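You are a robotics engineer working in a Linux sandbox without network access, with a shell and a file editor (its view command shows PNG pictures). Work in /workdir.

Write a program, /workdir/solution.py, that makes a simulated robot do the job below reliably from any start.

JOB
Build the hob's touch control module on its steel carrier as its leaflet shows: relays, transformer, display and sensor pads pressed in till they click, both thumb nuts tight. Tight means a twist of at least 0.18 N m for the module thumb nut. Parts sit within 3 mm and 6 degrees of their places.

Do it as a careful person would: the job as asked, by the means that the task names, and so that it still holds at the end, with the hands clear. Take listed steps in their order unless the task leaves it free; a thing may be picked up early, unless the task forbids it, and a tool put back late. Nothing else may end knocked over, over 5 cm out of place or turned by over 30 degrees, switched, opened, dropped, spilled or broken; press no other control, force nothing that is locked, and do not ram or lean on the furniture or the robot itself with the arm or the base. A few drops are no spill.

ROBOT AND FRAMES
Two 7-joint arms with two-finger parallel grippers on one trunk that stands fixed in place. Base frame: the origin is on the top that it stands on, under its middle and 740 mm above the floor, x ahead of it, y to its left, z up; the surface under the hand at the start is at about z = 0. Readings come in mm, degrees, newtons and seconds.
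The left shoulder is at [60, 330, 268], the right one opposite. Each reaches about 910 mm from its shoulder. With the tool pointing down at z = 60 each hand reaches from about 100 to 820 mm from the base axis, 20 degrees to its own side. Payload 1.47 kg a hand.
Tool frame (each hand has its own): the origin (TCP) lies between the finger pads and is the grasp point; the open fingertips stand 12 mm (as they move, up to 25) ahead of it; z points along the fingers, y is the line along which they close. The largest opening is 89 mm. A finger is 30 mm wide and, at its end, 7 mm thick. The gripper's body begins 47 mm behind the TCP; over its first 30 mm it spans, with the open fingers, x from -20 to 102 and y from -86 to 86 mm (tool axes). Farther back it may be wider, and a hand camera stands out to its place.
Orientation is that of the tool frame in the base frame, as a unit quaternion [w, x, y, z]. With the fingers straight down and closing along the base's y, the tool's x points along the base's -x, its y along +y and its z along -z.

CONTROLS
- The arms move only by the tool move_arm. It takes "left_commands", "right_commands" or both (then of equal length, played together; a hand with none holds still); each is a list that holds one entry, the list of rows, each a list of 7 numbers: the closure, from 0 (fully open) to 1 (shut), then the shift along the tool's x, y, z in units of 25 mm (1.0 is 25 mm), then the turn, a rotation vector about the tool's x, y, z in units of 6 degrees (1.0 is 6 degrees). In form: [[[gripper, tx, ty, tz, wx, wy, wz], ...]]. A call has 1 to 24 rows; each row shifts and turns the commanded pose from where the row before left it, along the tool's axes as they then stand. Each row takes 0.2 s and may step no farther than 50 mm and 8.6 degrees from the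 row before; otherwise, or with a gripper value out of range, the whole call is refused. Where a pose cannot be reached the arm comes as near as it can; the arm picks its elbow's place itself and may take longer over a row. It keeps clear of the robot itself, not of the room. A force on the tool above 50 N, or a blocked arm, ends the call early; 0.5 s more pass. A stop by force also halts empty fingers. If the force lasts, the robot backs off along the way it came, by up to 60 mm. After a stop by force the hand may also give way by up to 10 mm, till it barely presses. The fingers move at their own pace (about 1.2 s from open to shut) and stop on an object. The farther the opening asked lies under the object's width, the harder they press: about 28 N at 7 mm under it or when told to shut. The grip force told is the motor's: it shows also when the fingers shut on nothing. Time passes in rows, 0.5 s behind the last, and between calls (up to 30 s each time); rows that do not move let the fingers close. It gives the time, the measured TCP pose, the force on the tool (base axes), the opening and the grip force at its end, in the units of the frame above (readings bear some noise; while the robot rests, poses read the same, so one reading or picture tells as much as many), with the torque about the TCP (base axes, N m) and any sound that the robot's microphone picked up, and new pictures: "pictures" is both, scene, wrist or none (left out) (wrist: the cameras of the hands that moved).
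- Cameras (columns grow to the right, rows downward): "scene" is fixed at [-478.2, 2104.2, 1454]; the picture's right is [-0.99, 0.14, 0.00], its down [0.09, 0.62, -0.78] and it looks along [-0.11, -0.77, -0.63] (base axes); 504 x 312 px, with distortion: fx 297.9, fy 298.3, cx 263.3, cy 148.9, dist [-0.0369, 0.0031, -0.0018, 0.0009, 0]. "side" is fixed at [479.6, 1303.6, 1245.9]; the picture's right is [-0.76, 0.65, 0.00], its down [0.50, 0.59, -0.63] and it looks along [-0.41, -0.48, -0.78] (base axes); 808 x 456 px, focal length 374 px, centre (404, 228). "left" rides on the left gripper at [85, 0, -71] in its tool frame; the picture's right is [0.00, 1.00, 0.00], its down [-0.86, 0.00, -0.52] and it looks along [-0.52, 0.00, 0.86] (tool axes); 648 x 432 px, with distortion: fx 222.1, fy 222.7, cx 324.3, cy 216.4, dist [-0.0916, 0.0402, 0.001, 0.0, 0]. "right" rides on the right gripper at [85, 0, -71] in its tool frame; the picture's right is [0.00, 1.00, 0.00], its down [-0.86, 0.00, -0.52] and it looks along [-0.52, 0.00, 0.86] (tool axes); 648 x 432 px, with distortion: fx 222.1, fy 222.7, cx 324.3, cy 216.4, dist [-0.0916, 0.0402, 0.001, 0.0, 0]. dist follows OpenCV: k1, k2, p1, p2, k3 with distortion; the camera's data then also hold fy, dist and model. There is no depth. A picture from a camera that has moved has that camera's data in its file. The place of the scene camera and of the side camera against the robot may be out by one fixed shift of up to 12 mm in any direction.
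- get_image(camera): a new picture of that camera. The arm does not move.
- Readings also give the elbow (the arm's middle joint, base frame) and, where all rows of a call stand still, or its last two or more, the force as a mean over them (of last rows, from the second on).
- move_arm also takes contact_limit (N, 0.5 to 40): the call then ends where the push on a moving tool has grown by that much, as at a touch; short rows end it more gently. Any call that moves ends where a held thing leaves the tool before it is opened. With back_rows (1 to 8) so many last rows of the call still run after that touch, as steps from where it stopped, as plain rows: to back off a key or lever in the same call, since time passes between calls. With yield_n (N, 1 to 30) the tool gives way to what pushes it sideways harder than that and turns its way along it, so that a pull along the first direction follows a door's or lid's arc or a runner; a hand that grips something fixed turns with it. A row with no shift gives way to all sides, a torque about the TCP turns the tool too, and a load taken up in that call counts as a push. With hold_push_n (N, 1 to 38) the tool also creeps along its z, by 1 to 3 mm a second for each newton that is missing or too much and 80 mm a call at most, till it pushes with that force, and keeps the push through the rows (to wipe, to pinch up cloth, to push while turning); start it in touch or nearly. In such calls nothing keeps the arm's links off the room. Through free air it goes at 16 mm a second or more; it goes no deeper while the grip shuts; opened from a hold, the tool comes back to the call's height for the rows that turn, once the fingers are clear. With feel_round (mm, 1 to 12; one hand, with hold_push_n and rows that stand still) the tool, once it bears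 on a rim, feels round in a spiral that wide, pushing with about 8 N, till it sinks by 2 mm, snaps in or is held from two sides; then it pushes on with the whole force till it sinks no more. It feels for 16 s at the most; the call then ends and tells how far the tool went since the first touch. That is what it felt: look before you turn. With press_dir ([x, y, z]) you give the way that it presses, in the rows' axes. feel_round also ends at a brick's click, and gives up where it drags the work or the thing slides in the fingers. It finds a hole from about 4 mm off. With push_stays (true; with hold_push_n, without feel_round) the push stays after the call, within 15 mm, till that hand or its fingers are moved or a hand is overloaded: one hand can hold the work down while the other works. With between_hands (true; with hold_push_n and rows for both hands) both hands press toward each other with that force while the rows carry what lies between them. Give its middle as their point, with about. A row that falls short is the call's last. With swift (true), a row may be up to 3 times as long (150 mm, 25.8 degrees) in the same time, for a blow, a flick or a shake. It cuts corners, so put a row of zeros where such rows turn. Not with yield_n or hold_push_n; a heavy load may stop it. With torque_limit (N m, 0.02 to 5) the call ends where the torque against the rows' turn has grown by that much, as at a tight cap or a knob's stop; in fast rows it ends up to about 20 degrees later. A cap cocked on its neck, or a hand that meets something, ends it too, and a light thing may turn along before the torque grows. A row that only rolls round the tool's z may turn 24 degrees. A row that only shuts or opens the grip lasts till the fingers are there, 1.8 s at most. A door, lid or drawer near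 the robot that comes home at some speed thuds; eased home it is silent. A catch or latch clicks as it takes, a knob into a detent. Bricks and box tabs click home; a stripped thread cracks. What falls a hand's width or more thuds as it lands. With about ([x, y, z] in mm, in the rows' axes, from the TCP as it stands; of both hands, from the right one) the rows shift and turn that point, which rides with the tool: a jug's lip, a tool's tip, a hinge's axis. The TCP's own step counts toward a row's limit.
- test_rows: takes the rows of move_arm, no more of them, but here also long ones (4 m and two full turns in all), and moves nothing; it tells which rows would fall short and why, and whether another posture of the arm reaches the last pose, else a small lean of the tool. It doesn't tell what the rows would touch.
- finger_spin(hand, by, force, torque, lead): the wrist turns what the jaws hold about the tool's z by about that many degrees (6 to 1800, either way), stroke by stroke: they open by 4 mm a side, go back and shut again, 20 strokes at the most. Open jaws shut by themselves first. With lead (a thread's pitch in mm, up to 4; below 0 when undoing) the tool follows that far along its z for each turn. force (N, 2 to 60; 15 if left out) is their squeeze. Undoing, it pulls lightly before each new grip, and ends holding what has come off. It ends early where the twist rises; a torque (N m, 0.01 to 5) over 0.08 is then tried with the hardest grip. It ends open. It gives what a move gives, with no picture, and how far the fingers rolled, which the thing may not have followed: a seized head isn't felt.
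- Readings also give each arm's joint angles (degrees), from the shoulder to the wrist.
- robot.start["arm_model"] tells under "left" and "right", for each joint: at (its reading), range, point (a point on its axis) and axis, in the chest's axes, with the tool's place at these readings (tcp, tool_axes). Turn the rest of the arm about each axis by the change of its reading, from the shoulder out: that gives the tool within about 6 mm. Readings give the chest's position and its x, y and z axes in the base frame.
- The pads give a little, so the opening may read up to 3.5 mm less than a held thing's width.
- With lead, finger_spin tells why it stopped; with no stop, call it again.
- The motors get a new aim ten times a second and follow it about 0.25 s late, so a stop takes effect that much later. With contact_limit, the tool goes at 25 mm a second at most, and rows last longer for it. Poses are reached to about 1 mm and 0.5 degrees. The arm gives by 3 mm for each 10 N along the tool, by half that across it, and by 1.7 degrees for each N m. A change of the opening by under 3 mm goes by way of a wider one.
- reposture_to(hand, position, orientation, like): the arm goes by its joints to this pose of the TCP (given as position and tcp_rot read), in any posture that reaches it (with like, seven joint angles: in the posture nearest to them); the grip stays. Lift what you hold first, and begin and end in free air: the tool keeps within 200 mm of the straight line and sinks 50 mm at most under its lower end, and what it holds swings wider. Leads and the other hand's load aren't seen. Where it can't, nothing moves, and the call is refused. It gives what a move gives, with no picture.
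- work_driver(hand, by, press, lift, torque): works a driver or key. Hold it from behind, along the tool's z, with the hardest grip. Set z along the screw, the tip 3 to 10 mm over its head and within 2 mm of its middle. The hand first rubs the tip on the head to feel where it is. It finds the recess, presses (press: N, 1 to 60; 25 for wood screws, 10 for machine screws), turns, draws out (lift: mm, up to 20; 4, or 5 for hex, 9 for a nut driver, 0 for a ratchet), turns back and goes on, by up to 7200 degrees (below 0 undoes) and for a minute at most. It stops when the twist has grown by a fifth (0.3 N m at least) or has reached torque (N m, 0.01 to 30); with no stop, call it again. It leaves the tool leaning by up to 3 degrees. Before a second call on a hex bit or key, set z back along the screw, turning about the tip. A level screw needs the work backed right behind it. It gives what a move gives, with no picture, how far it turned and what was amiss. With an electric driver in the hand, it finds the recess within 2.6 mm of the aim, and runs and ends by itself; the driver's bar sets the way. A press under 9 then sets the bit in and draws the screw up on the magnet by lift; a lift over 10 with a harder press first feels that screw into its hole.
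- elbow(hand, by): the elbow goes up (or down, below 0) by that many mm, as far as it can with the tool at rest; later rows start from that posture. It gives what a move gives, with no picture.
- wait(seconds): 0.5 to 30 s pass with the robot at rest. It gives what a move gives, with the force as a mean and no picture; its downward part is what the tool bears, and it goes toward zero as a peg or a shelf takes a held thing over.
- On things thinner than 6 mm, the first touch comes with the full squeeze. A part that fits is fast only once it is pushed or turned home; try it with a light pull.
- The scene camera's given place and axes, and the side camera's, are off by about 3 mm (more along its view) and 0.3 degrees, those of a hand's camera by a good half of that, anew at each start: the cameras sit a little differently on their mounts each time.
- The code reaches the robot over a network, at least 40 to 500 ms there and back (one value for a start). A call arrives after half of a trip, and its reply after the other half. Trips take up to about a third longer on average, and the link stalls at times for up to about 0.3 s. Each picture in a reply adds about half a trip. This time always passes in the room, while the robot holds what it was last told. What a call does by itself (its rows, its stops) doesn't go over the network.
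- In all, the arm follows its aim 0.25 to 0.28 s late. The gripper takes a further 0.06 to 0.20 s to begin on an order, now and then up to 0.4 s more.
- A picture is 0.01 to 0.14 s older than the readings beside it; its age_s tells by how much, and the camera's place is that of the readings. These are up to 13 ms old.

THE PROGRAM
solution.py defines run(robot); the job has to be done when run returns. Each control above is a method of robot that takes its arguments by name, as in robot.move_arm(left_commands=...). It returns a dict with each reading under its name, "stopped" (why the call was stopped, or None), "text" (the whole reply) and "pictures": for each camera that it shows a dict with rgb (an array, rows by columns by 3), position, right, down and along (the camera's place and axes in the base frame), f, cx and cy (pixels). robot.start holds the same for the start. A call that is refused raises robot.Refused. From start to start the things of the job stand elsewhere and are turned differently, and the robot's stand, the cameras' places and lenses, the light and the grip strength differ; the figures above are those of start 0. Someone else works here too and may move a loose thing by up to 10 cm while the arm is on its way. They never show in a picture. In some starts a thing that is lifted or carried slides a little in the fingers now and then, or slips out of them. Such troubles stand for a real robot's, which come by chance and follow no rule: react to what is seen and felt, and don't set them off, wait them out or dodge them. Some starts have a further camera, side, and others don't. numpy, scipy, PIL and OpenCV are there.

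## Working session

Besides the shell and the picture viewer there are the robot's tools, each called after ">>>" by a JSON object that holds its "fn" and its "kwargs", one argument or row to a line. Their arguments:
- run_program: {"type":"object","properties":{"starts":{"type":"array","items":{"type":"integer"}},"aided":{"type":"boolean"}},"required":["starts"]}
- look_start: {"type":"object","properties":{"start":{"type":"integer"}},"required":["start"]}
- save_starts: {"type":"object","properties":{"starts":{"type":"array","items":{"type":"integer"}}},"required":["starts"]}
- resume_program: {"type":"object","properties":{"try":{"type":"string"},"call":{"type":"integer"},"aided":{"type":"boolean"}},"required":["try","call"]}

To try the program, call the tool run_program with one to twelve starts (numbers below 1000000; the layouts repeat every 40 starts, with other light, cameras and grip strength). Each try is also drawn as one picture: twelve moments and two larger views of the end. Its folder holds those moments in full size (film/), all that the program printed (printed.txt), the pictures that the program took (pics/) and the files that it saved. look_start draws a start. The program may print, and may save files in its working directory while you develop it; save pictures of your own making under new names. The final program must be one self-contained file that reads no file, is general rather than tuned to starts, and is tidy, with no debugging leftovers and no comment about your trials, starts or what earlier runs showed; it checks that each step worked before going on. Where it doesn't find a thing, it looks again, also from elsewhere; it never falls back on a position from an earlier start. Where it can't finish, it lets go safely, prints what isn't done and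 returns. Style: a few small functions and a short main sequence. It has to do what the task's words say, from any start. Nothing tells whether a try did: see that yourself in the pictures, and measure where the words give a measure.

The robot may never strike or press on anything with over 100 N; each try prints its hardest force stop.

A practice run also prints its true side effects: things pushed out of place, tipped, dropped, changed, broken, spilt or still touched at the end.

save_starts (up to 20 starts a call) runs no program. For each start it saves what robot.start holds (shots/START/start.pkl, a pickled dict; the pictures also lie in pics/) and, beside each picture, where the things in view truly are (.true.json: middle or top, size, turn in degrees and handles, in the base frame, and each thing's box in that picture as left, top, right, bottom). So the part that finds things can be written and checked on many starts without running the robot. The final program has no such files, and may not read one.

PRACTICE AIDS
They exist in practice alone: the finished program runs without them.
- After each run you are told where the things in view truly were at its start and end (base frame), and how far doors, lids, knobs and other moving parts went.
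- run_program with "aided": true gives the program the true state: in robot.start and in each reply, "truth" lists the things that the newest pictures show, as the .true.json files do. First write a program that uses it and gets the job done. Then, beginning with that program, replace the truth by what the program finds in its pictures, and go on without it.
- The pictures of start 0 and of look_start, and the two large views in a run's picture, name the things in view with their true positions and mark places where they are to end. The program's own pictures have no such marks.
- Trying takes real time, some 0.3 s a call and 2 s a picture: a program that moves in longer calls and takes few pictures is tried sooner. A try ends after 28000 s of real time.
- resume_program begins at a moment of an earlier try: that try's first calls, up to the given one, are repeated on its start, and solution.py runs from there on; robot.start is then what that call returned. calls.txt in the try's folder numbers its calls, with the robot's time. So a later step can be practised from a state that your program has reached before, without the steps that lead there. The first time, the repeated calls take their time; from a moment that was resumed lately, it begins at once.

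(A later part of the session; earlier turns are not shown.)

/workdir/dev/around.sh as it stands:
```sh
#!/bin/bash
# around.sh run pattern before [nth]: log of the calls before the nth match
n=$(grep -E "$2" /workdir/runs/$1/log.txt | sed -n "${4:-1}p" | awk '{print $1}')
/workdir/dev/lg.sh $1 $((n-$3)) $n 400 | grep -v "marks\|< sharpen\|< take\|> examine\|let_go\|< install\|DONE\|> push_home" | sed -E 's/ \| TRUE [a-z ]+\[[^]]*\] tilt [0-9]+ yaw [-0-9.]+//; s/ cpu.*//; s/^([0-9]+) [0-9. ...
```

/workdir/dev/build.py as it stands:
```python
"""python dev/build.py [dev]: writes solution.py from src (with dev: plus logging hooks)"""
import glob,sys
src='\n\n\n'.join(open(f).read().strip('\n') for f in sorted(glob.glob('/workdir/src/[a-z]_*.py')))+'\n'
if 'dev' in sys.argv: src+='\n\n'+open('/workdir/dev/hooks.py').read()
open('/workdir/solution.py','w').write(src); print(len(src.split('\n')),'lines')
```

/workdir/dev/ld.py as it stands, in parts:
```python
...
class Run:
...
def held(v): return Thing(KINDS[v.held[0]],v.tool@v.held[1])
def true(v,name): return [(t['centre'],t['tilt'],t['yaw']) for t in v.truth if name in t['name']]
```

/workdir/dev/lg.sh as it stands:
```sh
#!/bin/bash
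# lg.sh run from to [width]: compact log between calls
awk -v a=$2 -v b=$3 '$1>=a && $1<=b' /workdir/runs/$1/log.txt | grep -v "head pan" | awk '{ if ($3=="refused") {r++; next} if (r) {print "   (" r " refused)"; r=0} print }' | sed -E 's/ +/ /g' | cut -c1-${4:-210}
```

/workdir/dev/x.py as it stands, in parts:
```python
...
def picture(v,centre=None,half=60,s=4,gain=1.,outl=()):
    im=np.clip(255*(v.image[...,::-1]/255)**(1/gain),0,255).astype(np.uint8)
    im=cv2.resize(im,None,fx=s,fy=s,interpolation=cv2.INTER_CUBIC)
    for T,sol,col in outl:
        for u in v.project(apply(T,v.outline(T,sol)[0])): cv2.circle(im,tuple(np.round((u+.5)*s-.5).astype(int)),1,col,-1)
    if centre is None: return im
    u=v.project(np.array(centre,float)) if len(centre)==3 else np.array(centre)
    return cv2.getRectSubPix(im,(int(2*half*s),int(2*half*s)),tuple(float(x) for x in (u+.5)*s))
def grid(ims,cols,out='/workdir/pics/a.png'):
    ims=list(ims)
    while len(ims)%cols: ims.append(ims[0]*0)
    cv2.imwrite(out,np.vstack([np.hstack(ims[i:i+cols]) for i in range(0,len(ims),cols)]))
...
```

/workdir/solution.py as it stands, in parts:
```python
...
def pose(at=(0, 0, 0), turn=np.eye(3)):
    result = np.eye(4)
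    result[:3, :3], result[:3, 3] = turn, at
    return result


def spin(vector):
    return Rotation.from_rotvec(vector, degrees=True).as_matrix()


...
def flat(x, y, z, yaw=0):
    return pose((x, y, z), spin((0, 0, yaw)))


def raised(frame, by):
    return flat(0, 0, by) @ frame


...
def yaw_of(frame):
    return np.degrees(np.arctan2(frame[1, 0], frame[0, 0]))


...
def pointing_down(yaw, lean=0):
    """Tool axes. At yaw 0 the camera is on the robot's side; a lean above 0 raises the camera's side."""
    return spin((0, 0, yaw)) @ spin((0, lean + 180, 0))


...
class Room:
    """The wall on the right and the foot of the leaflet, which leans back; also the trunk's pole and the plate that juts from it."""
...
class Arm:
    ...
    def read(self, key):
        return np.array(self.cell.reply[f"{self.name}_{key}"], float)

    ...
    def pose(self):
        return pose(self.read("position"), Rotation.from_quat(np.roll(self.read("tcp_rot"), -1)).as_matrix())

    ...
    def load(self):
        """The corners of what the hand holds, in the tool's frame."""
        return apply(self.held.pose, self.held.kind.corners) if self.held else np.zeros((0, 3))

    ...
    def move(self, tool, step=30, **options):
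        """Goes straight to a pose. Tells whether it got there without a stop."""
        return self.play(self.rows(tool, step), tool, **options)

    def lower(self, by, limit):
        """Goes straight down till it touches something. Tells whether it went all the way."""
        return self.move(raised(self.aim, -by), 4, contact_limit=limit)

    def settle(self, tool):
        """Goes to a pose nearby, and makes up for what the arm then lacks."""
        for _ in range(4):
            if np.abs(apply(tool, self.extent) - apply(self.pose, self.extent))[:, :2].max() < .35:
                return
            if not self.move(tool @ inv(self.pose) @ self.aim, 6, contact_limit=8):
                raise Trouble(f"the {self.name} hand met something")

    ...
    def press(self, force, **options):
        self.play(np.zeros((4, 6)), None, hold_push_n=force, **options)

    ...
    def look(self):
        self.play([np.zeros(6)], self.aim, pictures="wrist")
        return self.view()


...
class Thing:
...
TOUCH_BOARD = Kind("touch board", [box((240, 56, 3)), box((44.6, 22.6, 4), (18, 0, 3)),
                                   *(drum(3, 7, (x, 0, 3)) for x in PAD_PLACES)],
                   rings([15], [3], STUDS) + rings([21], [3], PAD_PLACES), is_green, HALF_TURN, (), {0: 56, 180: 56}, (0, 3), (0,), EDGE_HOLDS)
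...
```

```bash
cd /workdir
for s in 1 4 6 9 29; do echo "== $s"; grep -B7 "left the tool" runs/043_start$s/log.txt | grep -E "> take|left the tool|< take |> set_down|held" | sed -E 's/ +/ /g; s/\| TRUE.*off [0-9.]+//; s/F \[.*gap/gap/; s/the commanded.*//' | cut -c1-150; done
```

```text
== 1
 140 352.3 > take right relay [201.5 67.1 9.6] tilt 0 yaw -131.1  [ -0. 0. 31.2 180. 180. ] 22
 150 373.5 < take True cpu 0.4
 153 379.1 . move_arm right {'contact_limit': 8} [170.3, 204.3, 130.9] gap 0.0 ['stopped in row 1 (right hand): the held thing left the tool; 
 297 741.6 > take right relay [ 329.6 -211.8 19.2] tilt 0 yaw 105.4  [ 0. -0. 31.2 180. -0. ] 22
 315 778.7 < take True cpu 1.9
 316 782.5 . reposture_to right {} [257.8, 149.4, 141.8] gap 0.0 ['stopped (right hand): the held thing left the tool; 
== 4
 685 1436.9 > take left touch board [312.6 145.2 29. ] tilt 0 yaw -103.8  [ 0. -0. 15.5 180. -0. ] 56
 698 1457.5 < take True cpu 0.4
 699 1460.0 . reposture_to left {} [338.1, 13.8, 216.2] gap 0.1 ['heard: thud', 'stopped (left hand): the held thing left the tool; 
== 6
 167 356.9 > take left relay [ 44.2 -232.7 9.9] tilt 0 yaw -12.5  [ -0. 14.2 28.8 168. 90. ] 16
 179 391.0 < take True cpu 0.4
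 180 395.2 . reposture_to left {} [504.5, -158.1, 284.5] gap 0.0 ['heard: thud', 'stopped (left hand): the held thing left the tool; 
== 9
 92 237.1 > take left power board [287.4 440.5 27.5] tilt 0 yaw -80.6  [ 0. -0. 19.6 180. -0. ] 56
 104 265.9 < take True cpu 0.5
 105 268.3 . reposture_to left {} [482.5, 279.3, 188.7] gap 22.0 ['heard: thud', 'stopped (left hand): the held thing left the tool; 
== 29
 221 510.7 > take left relay [390.9 187.4 8.3] tilt 90 yaw -178.8  [ 19.7 -0. 19.3 102. 180. ] 22
 234 538.9 < take True cpu 0.4
 235 542.4 . reposture_to left {} [385.4, 80.4, 159.4] gap 0.0 ['heard: thud', 'stopped (left hand): the held thing left the tool; 
 463 1054.1 > take right relay [450.2 126.5 10.7] tilt 0 yaw -104.6  [ -0. -0. 29.3 180. -90. ] 16
 477 1087.2 . move_arm right {} [450.2, 127.5, 64.5] gap 0.1 ['stopped in row 1 (right hand): the held thing left the tool; 
```

```bash
cd /workdir; cat dev/slips.py; ls runs/043_start9; head -3 runs/043_start9/calls.txt | cut -c1-200; sed -n 104,110p runs/043_start9/calls.txt | cut -c1-260
```

```text
import re,glob,sys
for f in sorted(glob.glob(f'/workdir/runs/{sys.argv[1]}_start*/log.txt')):
    n=0; pend=None; sl=[]
    for l in open(f):
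        if '> take ' in l: src=re.search(r'take +(\w+ [a-z ]+ \[[^\]]*\])',l).group(1)
        if '< take True' in l: n+=1; t0=float(l.split()[1])
        if ' slid ' in l:
            z=float(re.search(r'slid \[([^\]]*)\]',l).group(1).split()[2])
            if abs(z)>1.5: sl.append(z)
        if 'left the tool' in l: pend=f"{l.split()[0]} {re.sub(' +',' ',src)} slip in {l.split()[3]} at {re.search(r'} (.[^]]*.)',l).group(1)} after {float(l.split()[1])-t0:.1f}s"; k=src.split(' [')[0].split()[-1]
        if pend and '< survey' in l: print('   ',pend,'->',re.findall(r"\('[a-z ]*%s', ([^)]*)\)"%k,l)); pend=None
    print(f.split('/')[-2],'carries',n,'slides',sl)
calls.txt
film
film.png
log.txt
pics
printed.txt
solution.py
views.pk
1 1.4 s move_arm
2 2.5 s move_arm
3 5.4 s reposture_to
104 265.9 s move_arm
105 268.3 s reposture_to
106 269.9 s move_arm
107 272.6 s move_arm
108 275.0 s reposture_to
109 276.3 s move_arm
110 277.4 s move_arm
```

```bash
cd /workdir; grep -E "find_board|< find_plate touch" runs/043_start4/log.txt | tail -22 | head -14 | sed -E 's/ +/ /g; s/ cpu.*//' | cut -c1-190; echo; grep -E "find_board|< find_plate power" runs/043_start9/log.txt | sed -n 4,16p | sed -E 's/ +/ /g; s/ cpu.*//' | cut -c1-190
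```

```text
 893 1869.3 fit find_board views [887, 890, 893] [384.6 99.9 -13. 34.1 76.7] moved [2.01, -0.55, 3.06] -0.1 share 0.38
 893 1869.3 < find_board touch board [383.7 99.7 17.1] tilt 27 yaw -103.8 | TRUE green touch board [383.0, 100.0, 17.0] tilt 27 yaw -104.0 off 0.7
 933 1932.6 < find_plate touch board [383.7 99.8 20. ] tilt 0 yaw -103.5 | TRUE green touch board [383.0, 100.0, 17.0] tilt 27 yaw -104.0 off 0.7
 956 2006.3 fit find_board views [950, 953, 956] [ 384.1 99.5 15. 0. -103.6] moved [0.43, -0.23, 0.0] -0.1 share 0.42
 956 2006.3 fit find_board views [950, 953, 956] [ 381.5 100.1 12.4 20. -103.8] moved [2.69, -0.46, 3.44] 2.1 share 0.59
 956 2006.3 fit find_board views [950, 953, 956] [381. 100.3 11.7 13.8 75.9] moved [2.19, -0.33, 2.68] 1.5 share 0.45
 956 2006.3 fit find_board views [950, 953, 956] [ 381.4 100.2 12.8 27. -103.8] moved [-1.22, 0.01, 4.35] 0.6 share 0.85
 956 2006.3 fit find_board views [950, 953, 956] [381.4 100.1 12.8 27. 76.2] moved [-1.21, -0.0, 4.36] 0.6 share 0.72
 956 2006.3 fit find_board views [950, 953, 956] [381.4 100.1 12.8 27. 76.2] moved [-1.2, 0.0, 4.35] 0.6 share 0.72
 956 2006.3 fit find_board views [950, 953, 956] [ 381.4 100.1 12.8 27. -103.8] moved [-1.22, 0.02, 4.34] 0.6 share 0.85
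 956 2006.3 < find_board touch board [383.6 99.6 17.3] tilt 27 yaw -103.8 | TRUE green touch board [383.0, 100.0, 17.0] tilt 27 yaw -104.0 off 0.7
 997 2066.1 < find_plate touch board [384.1 99.4 20. ] tilt 0 yaw -103.5 | TRUE green touch board [383.0, 100.0, 17.0] tilt 27 yaw -104.0 off 1.2
1021 2140.1 fit find_board views [1015, 1018, 1021] [ 384.1 99.6 15. 0. -103.6] moved [-0.03, 0.21, 0.0] -0.1 share 0.42
1021 2140.1 fit find_board views [1015, 1018, 1021] [ 381.5 100.3 12.5 26.4 -103.8] moved [2.61, -0.47, 3.53] 2.9 share 0.82

 141 336.3 < find_plate power board [492.2 263.4 12.5] tilt 0 yaw -95.2 | TRUE brown power board [493.0, 263.0, 9.0] tilt 3 yaw -95.0 off 0.9
 165 418.9 fit find_board views [156, 159, 165] [493.7 263.3 9. 0. -94.3] moved [1.55, -0.15, 0.0] 0.9 share 0.50
 165 418.9 fit find_board views [156, 159, 165] [493.3 263.4 5.8 2.9 85.5] moved [2.39, 0.07, 5.81] 0.6 share 0.60
 165 418.9 fit find_board views [156, 159, 165] [493.3 263.4 5.7 3.3 -94.5] moved [2.41, 0.08, 5.74] 0.6 share 0.78
 165 418.9 fit find_board views [156, 159, 165] [493.3 263.4 5.8 3.1 85.5] moved [-1.02, 0.05, 1.36] -0.1 share 0.60
 165 418.9 fit find_board views [156, 159, 165] [493.3 263.4 5.8 3.4 -94.5] moved [-1.0, 0.07, 1.29] -0.1 share 0.78
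 165 418.9 fit find_board views [156, 159, 165] [493.3 263.4 5.7 3.6 -94.5] moved [-2.38, 0.16, 3.3] 0.7 share 0.79
 165 418.9 fit find_board views [156, 159, 165] [493.3 263.4 5.8 3.3 85.5] moved [-2.38, 0.14, 3.39] 0.7 share 0.60
 165 418.9 fit find_board views [156, 159, 165] [484.7 303. 129.2 53.5 85.6] moved [-0.46, 1.14, 0.76] 0.7 share 0.27
 165 418.9 fit find_board views [156, 159, 165] [484. 303.1 129.2 53.5 -94.6] moved [-1.2, 1.24, 0.77] 1.3 share 0.29
 165 418.9 < find_board power board [493.5 263.3 9.2] tilt 4 yaw -94.5 | TRUE brown power board [493.0, 263.0, 9.0] tilt 3 yaw -95.0 off 0.5
 200 486.2 < find_plate power board [495.9 264.1 3.5] tilt 0 yaw -95.6 | TRUE brown power board [493.0, 263.0, 9.0] tilt 3 yaw -95.0 off 3.1
 226 572.3 fit find_board views [216, 223, 226] [493.1 263.2 0. 0. -94.6] moved [-2.86, -0.83, 0.0] 1.0 share 0.42
```

```bash
cd /workdir/dev; sed -n 1,60p x.py | cut -c1-200; python - <<'E'
from ld import *
r4=Run('043_start4'); r9=Run('043_start9')
ims=[r4(950).image,r4(956).image,r9(156).image,r9(165).image]
cv2.imwrite('/workdir/pics/a.png',np.vstack([np.hstack(ims[:2]),np.hstack(ims[2:])]).astype(np.uint8)[...,::-1])
E
```

```text
"""experiment support on top of the real core"""
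import sys,pickle,glob,os,time
for _f in sorted(glob.glob('/workdir/src/[a-z]_*.py')):
    exec(compile(open(_f).read(),_f,'exec'),globals())
np.set_printoptions(precision=2,suppress=True,linewidth=160)
def desc(T): return np.r_[T[:3,3],Rotation.from_matrix(T[:3,:3]).as_euler('xyz',degrees=True)]
class XCell:
    def __init__(s,robot,wall=-490,front=528):
        s.robot=robot; s.reply=robot.start; s.room=Room(wall,front)
        if 'arm_model' not in robot.start:
            st=pickle.load(open('/workdir/shots/0/start.pkl','rb')); robot.start['arm_model']=st['arm_model']; robot.start['chest position']=st['chest position']
        s.arms=[Arm(s,'left'),Arm(s,'right')]; s.left,s.right=s.arms
        for a in s.arms: a.grip=0. if a.gap>85 else (1. if a.read('grasp_force')>3 else 1-a.gap/89)
def show(a,tag=''):
    r=a.cell.reply; h=a.name
    known=('t:','left_','right_','chest','left joints','right joints')
    print(tag,r['t'],np.array(r[h+'_position']),'F',r[h+'_wrist_force'],'T',r[h+'_torque'],'gap',r[h+'_finger_gap'],r[h+'_grasp_force'],[l[:150] for l in r['text'].split('\n') if not l.startswith(know
def snap(a,name):
    v=a.look(); a.cell.truth=a.cell.reply.get('truth'); save(v,name,a.cell.truth); return v
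def save(v,name,truth=None):
    d=dict(v.__dict__); d['image']=v.image.astype(np.uint8); d['truth']=truth; pickle.dump(d,open(f'{name}.pk','wb'))
def load(f,mount=None):
    d=pickle.load(open(f,'rb')); v=View.__new__(View); v.__dict__.update(d); v.image=v.image.astype(np.float32)
    if mount is not None: v.mount=mount
    return v
def tr(c,n): print('   truth',[(t['centre'],t['yaw'],t['tilt'],t['foot_top_z']) for t in c.truth if n in t['name']])
def picture(v,centre=None,half=60,s=4,gain=1.,outl=()):
    im=np.clip(255*(v.image[...,::-1]/255)**(1/gain),0,255).astype(np.uint8)
    im=cv2.resize(im,None,fx=s,fy=s,interpolation=cv2.INTER_CUBIC)
    for T,sol,col in outl:
        for u in v.project(apply(T,v.outline(T,sol)[0])): cv2.circle(im,tuple(np.round((u+.5)*s-.5).astype(int)),1,col,-1)
    if centre is None: return im
    u=v.project(np.array(centre,float)) if len(centre)==3 else np.array(centre)
    return cv2.getRectSubPix(im,(int(2*half*s),int(2*half*s)),tuple(float(x) for x in (u+.5)*s))
def grid(ims,cols,out='/workdir/pics/a.png'):
    ims=list(ims)
    while len(ims)%cols: ims.append(ims[0]*0)
    cv2.imwrite(out,np.vstack([np.hstack(ims[i:i+cols]) for i in range(0,len(ims),cols)]))
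def scatter(x,y,col,xr,yr,title='',size=450,tick=20):
    im=np.full((size,size,3),255,np.uint8); f=lambda a,b:(int((a-xr[0])/(xr[1]-xr[0])*size),int((yr[1]-b)/(yr[1]-yr[0])*size))
    for a in range(int(xr[0])//tick*tick,int(xr[1]),tick): cv2.line(im,f(a,yr[0]),f(a,yr[1]),(220,)*3); cv2.putText(im,str(a),(f(a,0)[0],size-3),0,.35,(0,0,0))
    for b in range(int(yr[0])//tick*tick,int(yr[1]),tick): cv2.line(im,f(xr[0],b),f(xr[1],b),(220,)*3); cv2.putText(im,str(b),(2,f(0,b)[1]),0,.35,(0,0,0))
    for a,b,c in zip(x,y,col): cv2.circle(im,f(np.clip(a,*xr),np.clip(b,*yr)),3,tuple(int(v) for v in c),-1)
    cv2.putText(im,title,(40,15),0,.5,(0,0,0)); return im
```

View /workdir/pics/a.png

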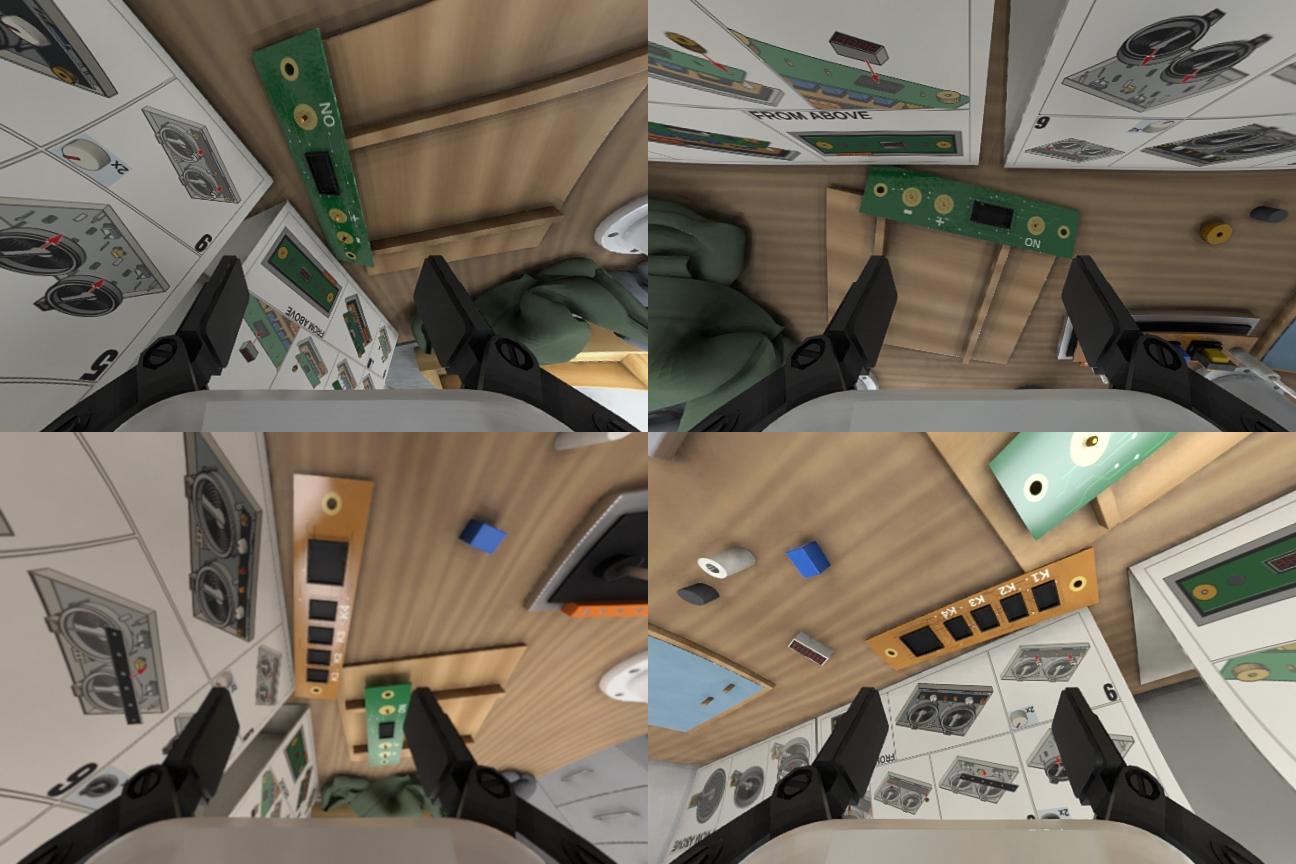

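```bash
cd /workdir; echo == 10; dev/around.sh 043_start10 "! install the touch board did not go in" 30 1 210 | cut -c1-230; grep "let_go spacer" runs/043_start10/log.txt | sed -E 's/ +/ /g' | cut -c1-200;  grep -B9 "let_go spacer" runs/043_start10/log.txt | grep "move_arm\|line_up" | sed -E 's/ +/ /g' | cut -c1-130
```

```text
== 10
 507 975.5 fit find_board views [501, 504, 507] [396.1 450.7 24. 0. -83.2] moved [0.13, -0.08, 0.0] 0.1 share 0.75
 507 975.5 < find_board touch board [396.1 450.7 29. ] tilt 0 yaw -83.2 off 0.3
 507 975.5 > take left touch board [396.1 450.7 29. ] tilt 0 yaw -83.2 off 0.3 [ -0. 0. 15.5 180. 180. ] 56
 512 983.4 fit take views [512] [396. 450.5 24. 0. -83.2] moved [-0.13, -0.18, 0.0] 0.0 share 0.81
 519 992.1 fit take views [519] [396.8 450.9 24.1 0.1 -83.1] moved [-0.14, 0.1, 0.0] 0.2 share 0.74
 525 1000.4 held touch board [213.5 152.3 108.8] tilt 0 yaw -141.1 off 0.6 gap 56.2
 525 1000.4 slid [ 0.1 -0. -0.2] shares [0.76, 0.76, 0.52]
 527 1003.3 held touch board [214.9 152. 86.3] tilt 0 yaw -141.2 off 0.1 gap 56.2
 527 1003.3 slid [ 0. 0. -0.1] shares [0.75, 0.75, 0.49]
 531 1007.6 < line_up ([213.2 151.3 73.8 179.7 38.8], 17.00, 0)
 532 1008.8 . move_arm left {'contact_limit': 3} [212.5, 150.8, 90.4] F [-0.1, 0.1, -1.2] T [0.02, -0.01, 0.01] gap 56.2 ["stopped in row 3 (left hand): the force on the tool changed by as much as was asked
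 533 1011.9 . move_arm left {'hold_push_n': 6, 'feel_round': 4} [213.1, 150.5, 82.4] F [-0.6, -0.2, -0.1] T [-0.05, 0.03, 0.04] gap 56.2 ['the left tool went since the first touch: [0.1, 0.2, -5.7]', 'stopped i
 534 1012.9 . move_arm left {'contact_limit': 5} [213.3, 150.1, 82.4] F [0.0, -0.5, -0.1] T [0.0, 0.01, 0.01] gap 56.2 ["stopped in row 2 (left hand): the force on the tool changed by as much as was asked
 535 1013.9 . move_arm left {'contact_limit': 8} [213.2, 149.7, 82.3] F [-0.7, 0.7, 1.3] T [0.0, 0.01, -0.05] gap 56.2 ["stopped in row 2 (left hand): the force on the tool changed by as much as was asked
 536 1015.0 . move_arm left {'contact_limit': 12} [212.8, 149.9, 82.3] F [-0.3, -0.8, 0.5] T [-0.01, -0.06, 0.0] gap 56.2 ["stopped in row 3 (left hand): the force on the tool changed by as much as was asked
 536 1015.0 < push_home False
 536 1015.0 ! install the touch board did not go in
 432 836.2 let_go spacer [294.2 218.3 41.3] tilt 0 yaw 84.4 | TRUE white spacer [295.0, 218.0, 42.0] tilt 0 yaw 109.0 off 0.8
 480 922.8 let_go spacer [133.6 86.2 41.8] tilt 0 yaw -156.0 | TRUE white spacer [134.0, 86.0, 42.0] tilt 0 yaw -133.0 off 0.4
 426 827.1 < line_up ([294.2 216.8 63.1 179.9 24.3], 47.00, 0) cpu 1.5
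 427 830.3 . move_arm right {'contact_limit': 3} [294.4, 217.7, 70.0] F [0.5, -0.1, -0.4] T [-0.01, 0.03, 0.0] gap 14.7 ["stopped 
 428 831.9 . move_arm right {'contact_limit': 5} [294.3, 218.1, 62.4] F [-0.4, -0.9, 0.7] T [0.04, 0.0, -0.02] gap 14.7 ["stopped 
 474 914.1 < line_up ([132.3 86. 63. 179.7 23.9], 47.00, 0) cpu 3.1
 475 916.3 . move_arm left {'contact_limit': 3} [133.2, 85.5, 88.7] F [-0.2, 2.8, -0.4] T [0.07, 0.0, 0.0] gap 14.2 ["stopped in r
 476 918.5 . move_arm left {'contact_limit': 5} [133.5, 85.9, 62.8] F [0.1, 0.8, 0.4] T [0.05, 0.05, 0.05] gap 14.2 ["stopped in r
```

```bash
cd /workdir; echo == 11; n=$(grep "DONE 1" runs/043_start11/log.txt | awk '{print $1}'); awk -v a=$n '$1>=a' runs/043_start11/log.txt | grep -v "fit \|find_plate\|marks\|sharpen" | sed -E 's/ +/ /g; s/\| TRUE.*off [0-9.]+//; s/ cpu.*//' | cut -c1-220 | head -40
```

```text
== 11
 151 314.5 let_go power board [ 96.6 152.5 28. ] tilt 0 yaw 17.5 
 151 314.5 < install None
 151 314.5 === DONE 1 power board real 863
 152 315.9 > install relay [-75. 0. 27. 0. 0.]
 152 315.9 > examine [ 38.5 -231.6 11.1]
 182 409.5 < examine relay [ 38.4 -232. 10. ] tilt 0 yaw -138.1 
 182 409.5 < take_for_seat None
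 182 409.5 > stand_in_the_open relay [ 38.4 -232. 10. ] tilt 0 yaw -138.1 
 182 409.5 > take right relay [ 38.4 -232. 10. ] tilt 0 yaw -138.1  [ 0. -8.1 30.3 145. -90. ] 16
 183 421.3 ! take the left arm found no way to its rest
 183 421.3 ! stand_in_the_open the left arm found no way to its rest
 183 421.3 ! install the left arm found no way to its rest
 185 425.8 > survey
 223 484.5 < survey Room(wall=np.float64(-534.0), front=np.float64(477.0)) [ 96.2 152.4 -0. 0. 17.6] [[0.17, 1.48, 2.79, 0.09, 0.02, 0.02], [-0.42, 0.5, 2.25, -0.03, 0.07, 0.08]] [('display', 331, -113, 16), ('thumb nut'
 223 484.5 > install relay [-75. 0. 27. 0. 0.]
 223 484.5 > examine [ 38.2 -231.6 10.8]
 250 584.7 < examine relay [ 38.4 -231.9 10.3] tilt 0 yaw -137.6 
 250 584.7 < take_for_seat None
 250 584.7 > stand_in_the_open relay [ 38.4 -231.9 10.3] tilt 0 yaw -137.6 
 250 584.7 > take right relay [ 38.4 -231.9 10.3] tilt 0 yaw -137.6  [ -0. -8.1 30.3 145. -90. ] 16
 265 618.2 < take True
 265 618.2 ! stand_in_the_open no free place for the relay is in reach
 265 618.2 ! install no free place for the relay is in reach
 267 649.0 > set_down right [ 33. -225.7 30.4 144.7 132.7]
 269 655.3 . move_arm right {'contact_limit': 2} [33.5, -225.1, 30.4] F [0.3, 0.1, 1.2] T [-0.01, 0.0, 0.05] gap 16.0 ["stopped in row 5 (right hand): the force on the tool changed by as much as was asked; the commanded 
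 273 659.8 let_go relay [ 39.1 -231.4 10.2] tilt 0 yaw -137.0 
 273 659.8 < set_down relay [ 39.1 -231.4 10.2] tilt 0 yaw -137.0 
 273 659.8 > survey
 274 663.8 > survey
 275 668.1 > survey
 276 672.3 > survey
 277 676.5 END real 2255
```

```bash
cd /workdir; grep -E "fit align|line_up|feel_round|held touch" runs/043_start10/log.txt | awk '$1>470' | sed -E 's/ +/ /g; s/ cpu.*//; s/F \[.*went since/went/; s/, .stopped.*//; s/\| TRUE green touch board//' | cut -c1-150 | head -44; cd dev; python - <<'E'
from ld import *
r=Run('043_start10')
for i in (473,525,527):
    i=max(k for k in r.meta if k<=i); v=r(i); print(i,true(v,'carrier'),true(v,'power'),true(v,'spacer'))
v=r(527); o=v.origin
grid([picture(v,None,s=2)],1)
E
```

```text
 474 914.1 < line_up ([132.3 86. 63. 179.7 23.9], 47.00, 0)
 495 949.5 fit align views [485, 492, 495] [ 213.5 151.7 24. 0. -141.1] moved [0.39, -0.3, 0.0] -0.2 share 0.74
 525 1000.4 held touch board [213.5 152.3 108.8] tilt 0 yaw -141.1  [214.0, 152.0, 109.0] tilt 0 yaw -141.0 off 0.6 gap 56.2
 527 1003.3 held touch board [214.9 152. 86.3] tilt 0 yaw -141.2  [215.0, 152.0, 86.0] tilt 0 yaw -141.0 off 0.1 gap 56.2
 531 1007.6 < line_up ([213.2 151.3 73.8 179.7 38.8], 17.00, 0)
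 533 1011.9 . move_arm left {'hold_push_n': 6, 'feel_round': 4} [213.1, 150.5, 82.4] went the first touch: [0.1, 0.2, -5.7]'
 589 1131.4 fit align views [583, 586, 589] [ 213.3 151.5 24. 0. -141.1] moved [-0.11, -0.24, 0.0] -0.0 share 0.77
 618 1182.5 held touch board [213.6 151.5 109. ] tilt 0 yaw -140.9  [214.0, 151.0, 109.0] tilt 0 yaw -141.0 off 0.6 gap 56.1
 620 1185.3 held touch board [211.3 151.6 87.5] tilt 0 yaw -140.9  [212.0, 151.0, 87.0] tilt 0 yaw -141.0 off 0.9 gap 56.1
 624 1189.6 < line_up ([212.1 150.3 70.7 179.6 38.8], 17.00, 0)
 626 1193.7 . move_arm left {'hold_push_n': 6, 'feel_round': 4} [212.8, 149.4, 79.1] went the first touch: [0.1, -0.4, -6.6]'
 682 1307.3 fit align views [676, 679, 682] [ 213.4 151.4 24. 0. -141. ] moved [0.06, 0.04, 0.0] -0.2 share 0.79
 711 1357.5 held touch board [213.2 151.8 108.9] tilt 0 yaw -140.8  [213.0, 152.0, 109.0] tilt 0 yaw -141.0 off 0.3 gap 56.2
 713 1360.3 held touch board [213. 151.8 87.4] tilt 0 yaw -140.9  [213.0, 152.0, 87.0] tilt 0 yaw -141.0 off 0.2 gap 56.2
 717 1364.5 < line_up ([213.5 151.3 71.6 179.8 39. ], 17.00, 0)
 719 1369.0 . move_arm left {'hold_push_n': 6, 'feel_round': 4} [212.7, 150.8, 80.3] went the first touch: [-1.4, 0.1, -6.5]'
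 775 1483.5 fit align views [769, 772, 775] [ 213.5 151.6 24. 0. -141.1] moved [-0.2, 0.02, 0.0] -0.2 share 0.78
 805 1534.0 held touch board [213.3 152.2 108.2] tilt 0 yaw -141.2  [213.0, 152.0, 108.0] tilt 0 yaw -141.0 off 0.4 gap 56.3
 807 1536.7 held touch board [212.9 152.6 86.4] tilt 0 yaw -141.2  [213.0, 152.0, 86.0] tilt 0 yaw -141.0 off 0.6 gap 56.3
 811 1540.9 < line_up ([214. 151.9 73.8 179.7 38.9], 17.00, 0)
 813 1544.7 . move_arm left {'hold_push_n': 6, 'feel_round': 4} [214.2, 151.6, 82.4] went the first touch: [-0.3, 1.0, -5.1]'
 869 1662.0 fit align views [863, 866, 869] [ 213.5 151.6 24. 0. -141. ] moved [-0.01, -0.15, 0.0] -0.0 share 0.79
 899 1711.3 held touch board [213.9 152. 108.3] tilt 0 yaw -141.2  [214.0, 152.0, 108.0] tilt 0 yaw -141.0 off 0.1 gap 56.2
 901 1714.0 held touch board [213. 152.1 85.3] tilt 0 yaw -141.1  [213.0, 152.0, 85.0] tilt 0 yaw -141.0 off 0.1 gap 56.2
 905 1718.2 < line_up ([213.6 151.4 73. 179.8 38.8], 17.00, 0)
 907 1722.7 . move_arm left {'hold_push_n': 6, 'feel_round': 4} [214.5, 150.8, 81.6] went the first touch: [-0.9, -0.3, -6.8]'
 963 1833.0 fit align views [957, 960, 963] [ 213.5 151.4 24. 0. -141.1] moved [0.04, 0.15, 0.0] -0.2 share 0.81
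 990 1879.0 held touch board [213.4 151.7 108.8] tilt 0 yaw -141.0  [213.0, 152.0, 109.0] tilt 0 yaw -141.0 off 0.5 gap 55.7
 992 1881.7 held touch board [213. 150.5 86.3] tilt 0 yaw -141.0  [213.0, 150.0, 86.0] tilt 0 yaw -141.0 off 0.5 gap 55.7
 996 1885.9 < line_up ([214.9 152.4 73.5 179.9 38.7], 17.00, 0)
 998 1889.6 . move_arm left {'hold_push_n': 6, 'feel_round': 4} [215.9, 151.9, 82.3] went the first touch: [-0.3, -0.4, -5.8]'
470 [([213.0, 152.0, 37.0], 0, -141.0)] [([213.0, 152.0, 28.0], 0, -141.0)] [([131.0, 85.0, 97.0], 0, -141.0), ([295.0, 218.0, 42.0], 0, 109.0)]
525 [([213.0, 152.0, 37.0], 0, -141.0)] [([213.0, 152.0, 28.0], 0, -141.0)] [([134.0, 86.0, 42.0], 0, -133.0), ([295.0, 218.0, 42.0], 0, 109.0)]
527 [([213.0, 152.0, 37.0], 0, -141.0)] [([213.0, 152.0, 28.0], 0, -141.0)] [([134.0, 86.0, 42.0], 0, -133.0), ([295.0, 218.0, 42.0], 0, 109.0)]
```

View /workdir/pics/a.png

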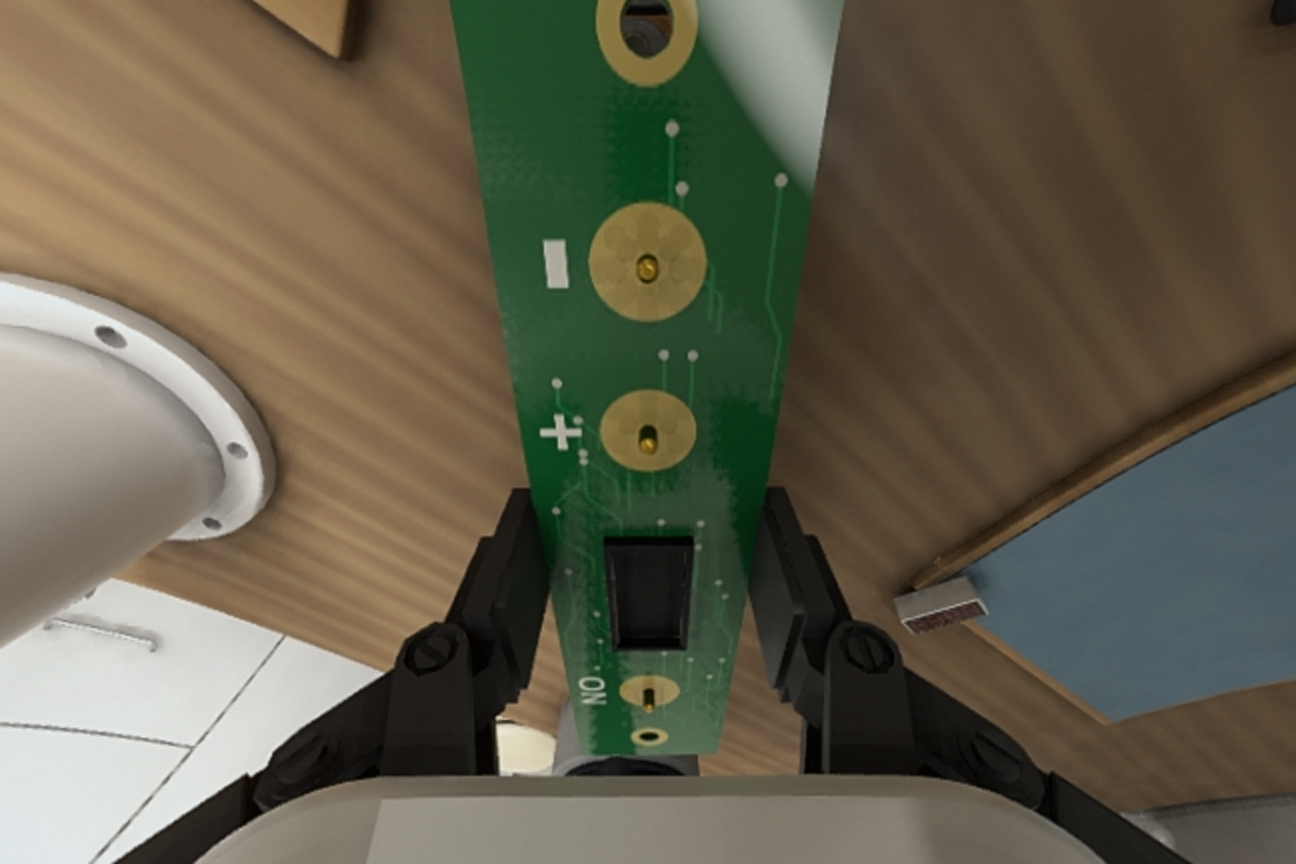

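```bash
cd /workdir; python dev/build.py; cat >> solution.py <<'E'

import pickle
np.set_printoptions(precision=2, suppress=True, linewidth=200)
class C: pass
def xcell(robot,state):
    d=pickle.load(open(state,'rb')); robot.start.update(d['start'])
    c=C(); c.robot=robot; c.reply=robot.start; c.arms=[Arm(c,n) for n in ('left','right')]; c.room=Room(*d['room'])
    return c
def run(robot):
    c=xcell(robot,'/workdir/runs/043_start10/state8.pk'); L,R=c.arms; L.grip=1
    T=pose((213.2,151.3,73.8),pointing_down(0)); T[:3,:3]=spin((0,0,38.8-yaw_of(T)))@T[:3,:3]
    L.held=Thing(TOUCH_BOARD,inv(T)@flat(213.5,151.7,57,-141.1))
    print(L.pose[:3,3],yaw_of(L.pose),L.read('grasp_force'))
    def rel():
        B=inv(flat(213.5,151.7,57,-141.1))@L.pose@L.held.pose
        return np.r_[B[:3,3],yaw_of(B)]
    for dyaw in (0,.5,-.5,1,-1):
        for dx,dy in ((0,0),(0,1.2),(0,-1.2),(1.2,0),(-1.2,0)):
            G=T@pose((dx,dy,0),spin((0,0,dyaw)))
            L.move(raised(G,20),6); L.settle(raised(G,20))
            L.lower(8,1.5); a=rel(); out=''
            if a[2]>15: L.press(1.5); out=f"{rel()} F {L.pose[:3,:3].T@L.read('wrist_force')} T {L.pose[:3,:3].T@L.read('torque')}"
            print(dyaw,dx,dy,a,out)
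            L.move(raised(L.aim,20-a[2]),6)
    L.look(); print([(t['centre'],t['tilt'],t['yaw']) for t in c.reply['truth'] if 'touch' in t['name'] or 'carrier' in t['name']])
E
ls runs/043_start10/*.pk
```

```text
1512 lines
runs/043_start10/state1.pk
runs/043_start10/state2.pk
runs/043_start10/state3.pk
runs/043_start10/state4.pk
runs/043_start10/state5.pk
runs/043_start10/state6.pk
runs/043_start10/state7.pk
runs/043_start10/state8.pk
runs/043_start10/views.pk
```

>>> {"fn": "resume_program", "kwargs": {
  "try": "043_start10",
  "call": 531,
  "aided": true
}}

```text
start 10: the program ran to its end; ended at 1210 s after 190 calls; force stops 0; side effects: tm touch is still touched; picture: runs/044_start10/film.png
truly, at the start (base frame, mm): module carrier middle [214.0, 151.0, 37.0], turned -142.0 degrees; brown power board middle [287.0, 438.0, 28.0], turned -83.0 degrees; green touch board middle [396.0, 451.0, 29.0], turned -83.0 degrees; white spacer middle [240.0, -157.0, 24.0], turned -18.0 degrees; white spacer middle [190.0, -4.0, 15.0], turned 38.0 degrees; blue relay middle [181.0, -346.0, 10.0], turned -10.0 degrees; blue relay middle [476.0, -244.0, 10.0], turned -152.0 degrees; blue relay middle [423.0, -248.0, 19.0], turned 115.0 degrees; blue relay middle [230.0, -359.0, 10.0], turned 120.0 degrees; small transformer middle [470.0, 166.0, 12.0], turned -124.0 degrees; digit display middle [223.0, -47.0, 16.0], turned -10.0 degrees; sensor pad middle [421.0, 90.0, 8.0], turned 35.0 degrees; sensor pad middle [431.0, -185.0, 17.0], turned -8.0 degrees; sensor pad middle [381.0, -250.0, 17.0], turned -148.0 degrees; module thumb nut middle [488.0, -52.0, 7.0], turned -103.0 degrees; module thumb nut middle [130.0, -148.0, 7.0],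 turned 83.0 degrees
truly, at the end (base frame, mm): module carrier middle [214.0, 151.0, 37.0], turned -142.0 degrees; brown power board middle [214.0, 151.0, 28.0], turned -142.0 degrees; green touch board middle [213.0, 151.0, 81.0], turned -140.0 degrees; white spacer middle [295.0, 215.0, 42.0], turned 90.0 degrees; blue relay middle [182.0, -346.0, 10.0], turned -10.0 degrees; blue relay middle [273.0, 198.0, 37.0], turned -141.0 degrees; blue relay middle [249.0, 179.0, 38.0], turned -141.0 degrees; blue relay middle [202.0, 142.0, 37.0], turned -142.0 degrees; small transformer middle [167.0, 115.0, 43.0], turned -141.0 degrees; digit display middle [223.0, -47.0, 16.0], turned -10.0 degrees; sensor pad middle [421.0, 90.0, 8.0], turned 35.0 degrees; sensor pad middle [381.0, -250.0, 17.0], turned -148.0 degrees; module thumb nut middle [488.0, -52.0, 7.0], turned -103.0 degrees; module thumb nut middle [130.0, -148.0, 7.0], turned 83.0 degrees; ribbed kit board middle [346.0, 445.0, 12.0], turned -83.0 degrees; kit board with a blue mat middle [334.0, -160.0, 11.0], turned -90.0 degrees
.89910155491657 27.0
0 0 0 [-0.03  0.05 14.8  -0.12] 
0 0 1.2 [-0.34  1.35 16.6  -0.37] [-0.34  1.35 16.6  -0.37] F [-0.79 -1.26 -2.4 ] T [ 0.04  0.02 -0.02]
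0 0 -1.2 [ 0.32 -0.59 15.4  -0.37] [ 0.19 -0.48 14.8  -0.37] F [0.55 3.5  0.  ] T [-0.05 -0.    0.05]
0 1.2 0 [-1.2   0.31 17.    0.1 ] [-2.    0.61 17.1   0.1 ] F [ 0.03  0.93 -3.4 ] T [-0.    0.06  0.02]
0 -1.2 0 [ 1.8   0.38 11.7   0.1 ] 
0.5 0 0 [ 0.07 -0.5  15.7  -0.52] [-0.14 -0.08 12.6  -0.63] F [-0.48  0.13  0.2 ] T [ 0.   -0.   -0.05]
0.5 0 1.2 [ 0.04  0.5  12.1  -0.52] 
0.5 0 -1.2 [-0.12 -1.85 17.2  -0.63] [-0.07 -0.18 16.4  -0.52] F [-1.34  0.08 -1.6 ] T [-0.01  0.04 -0.01]
0.5 1.2 0 [-0.94  0.22 17.3  -0.52] [-0.88  0.74 17.1  -0.52] F [-0.79 -0.11 -2.3 ] T [-0.   -0.04 -0.06]
0.5 -1.2 0 [ 1.32  1.17 17.3  -0.52] [ 1.49  0.9  14.7  -0.52] F [-0.36 -0.67  0.  ] T [ 0.02 -0.04 -0.06]
-0.5 0 0 [-1.23  0.32 17.2   0.46] [-0.5   0.73 16.6   0.35] F [-0.4   1.75 -1.7 ] T [-0.01  0.    0.16]
-0.5 0 1.2 [ 0.21  0.9  16.4   0.35] [ 0.54  0.27 15.7   0.1 ] F [-0.26  1.59 -0.3 ] T [-0.04  0.04  0.24]
-0.5 0 -1.2 [ 0.2  -0.52 16.2   0.46] [ 0.07 -0.81 16.3   0.46] F [-1.38  0.28 -1.91] T [-0.05  0.2  -0.  ]
-0.5 1.2 0 [-1.36  0.6  17.    0.46] [-0.34  0.42 16.6   0.35] F [-0.3   0.51 -2.3 ] T [-0.02 -0.    0.11]
-0.5 -1.2 0 [ 0.61  0.72 16.7   0.35] [-0.32  0.23 15.1  -0.01] F [-0.21  2.65  0.41] T [-0.02  0.06  0.27]
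1 0 0 [ 0.38  0.57 16.4  -0.73] [ 0.3   0.63 14.9  -0.73] F [ 0.32 -0.89  1.  ] T [ 0.02  0.03 -0.04]
1 0 1.2 [-0.07  0.64 16.1  -0.63] [-0.17  0.21 14.4  -0.63] F [-0.42  0.69  0.  ] T [0. 0. 0.]
1 0 -1.2 [-1.03 -1.2  16.9  -1.1 ] [-0.86 -1.02 16.8  -1.24] F [-2.9   1.8  -2.21] T [-0.03  0.    0.03]
1 1.2 0 [-1.5   1.24 17.   -1.1 ] [-2.01  0.62 17.1  -1.1 ] F [-0.08 -0.06 -0.5 ] T [-0.01 -0.06  0.03]
1 -1.2 0 [ 1.17 -0.02 17.3  -1.1 ] [ 0.98 -0.15 15.6  -0.88] F [-0.75  1.45  0.01] T [-0.06 -0.1  -0.16]
-1 0 0 [ 0.51 -0.61 16.9   0.82] [-0.36 -0.32 16.6   0.82] F [ 0.32 -1.31 -2.8 ] T [0.05 0.04 0.38]
-1 0 1.2 [ 0.61  1.35 16.7   0.97] [ 0.55  1.71 16.5   0.93] F [ 0.51  0.94 -2.1 ] T [-0.02 -0.1   0.06]
-1 0 -1.2 [ 0.51 -1.28 16.7   1.08] [ 0.57 -1.2  16.6   0.97] F [-0.48 -0.67 -2.9 ] T [ 0.03  0.12 -0.  ]
-1 1.2 0 [-1.27  0.29 17.    1.19] [-0.36  0.46 16.7   1.19] F [ 0.46  0.38 -2.2 ] T [ 0.02  0.01 -0.  ]
-1 -1.2 0 [ 1.51  0.51 17.1   1.19] [ 1.69  0.71 17.    1.19] F [ 0.68 -0.33 -3.4 ] T [-0.    0.06  0.  ]
[([214.0, 151.0, 37.0], 0, -142.0), ([213.0, 151.0, 81.0], 0, -140.0)]
```

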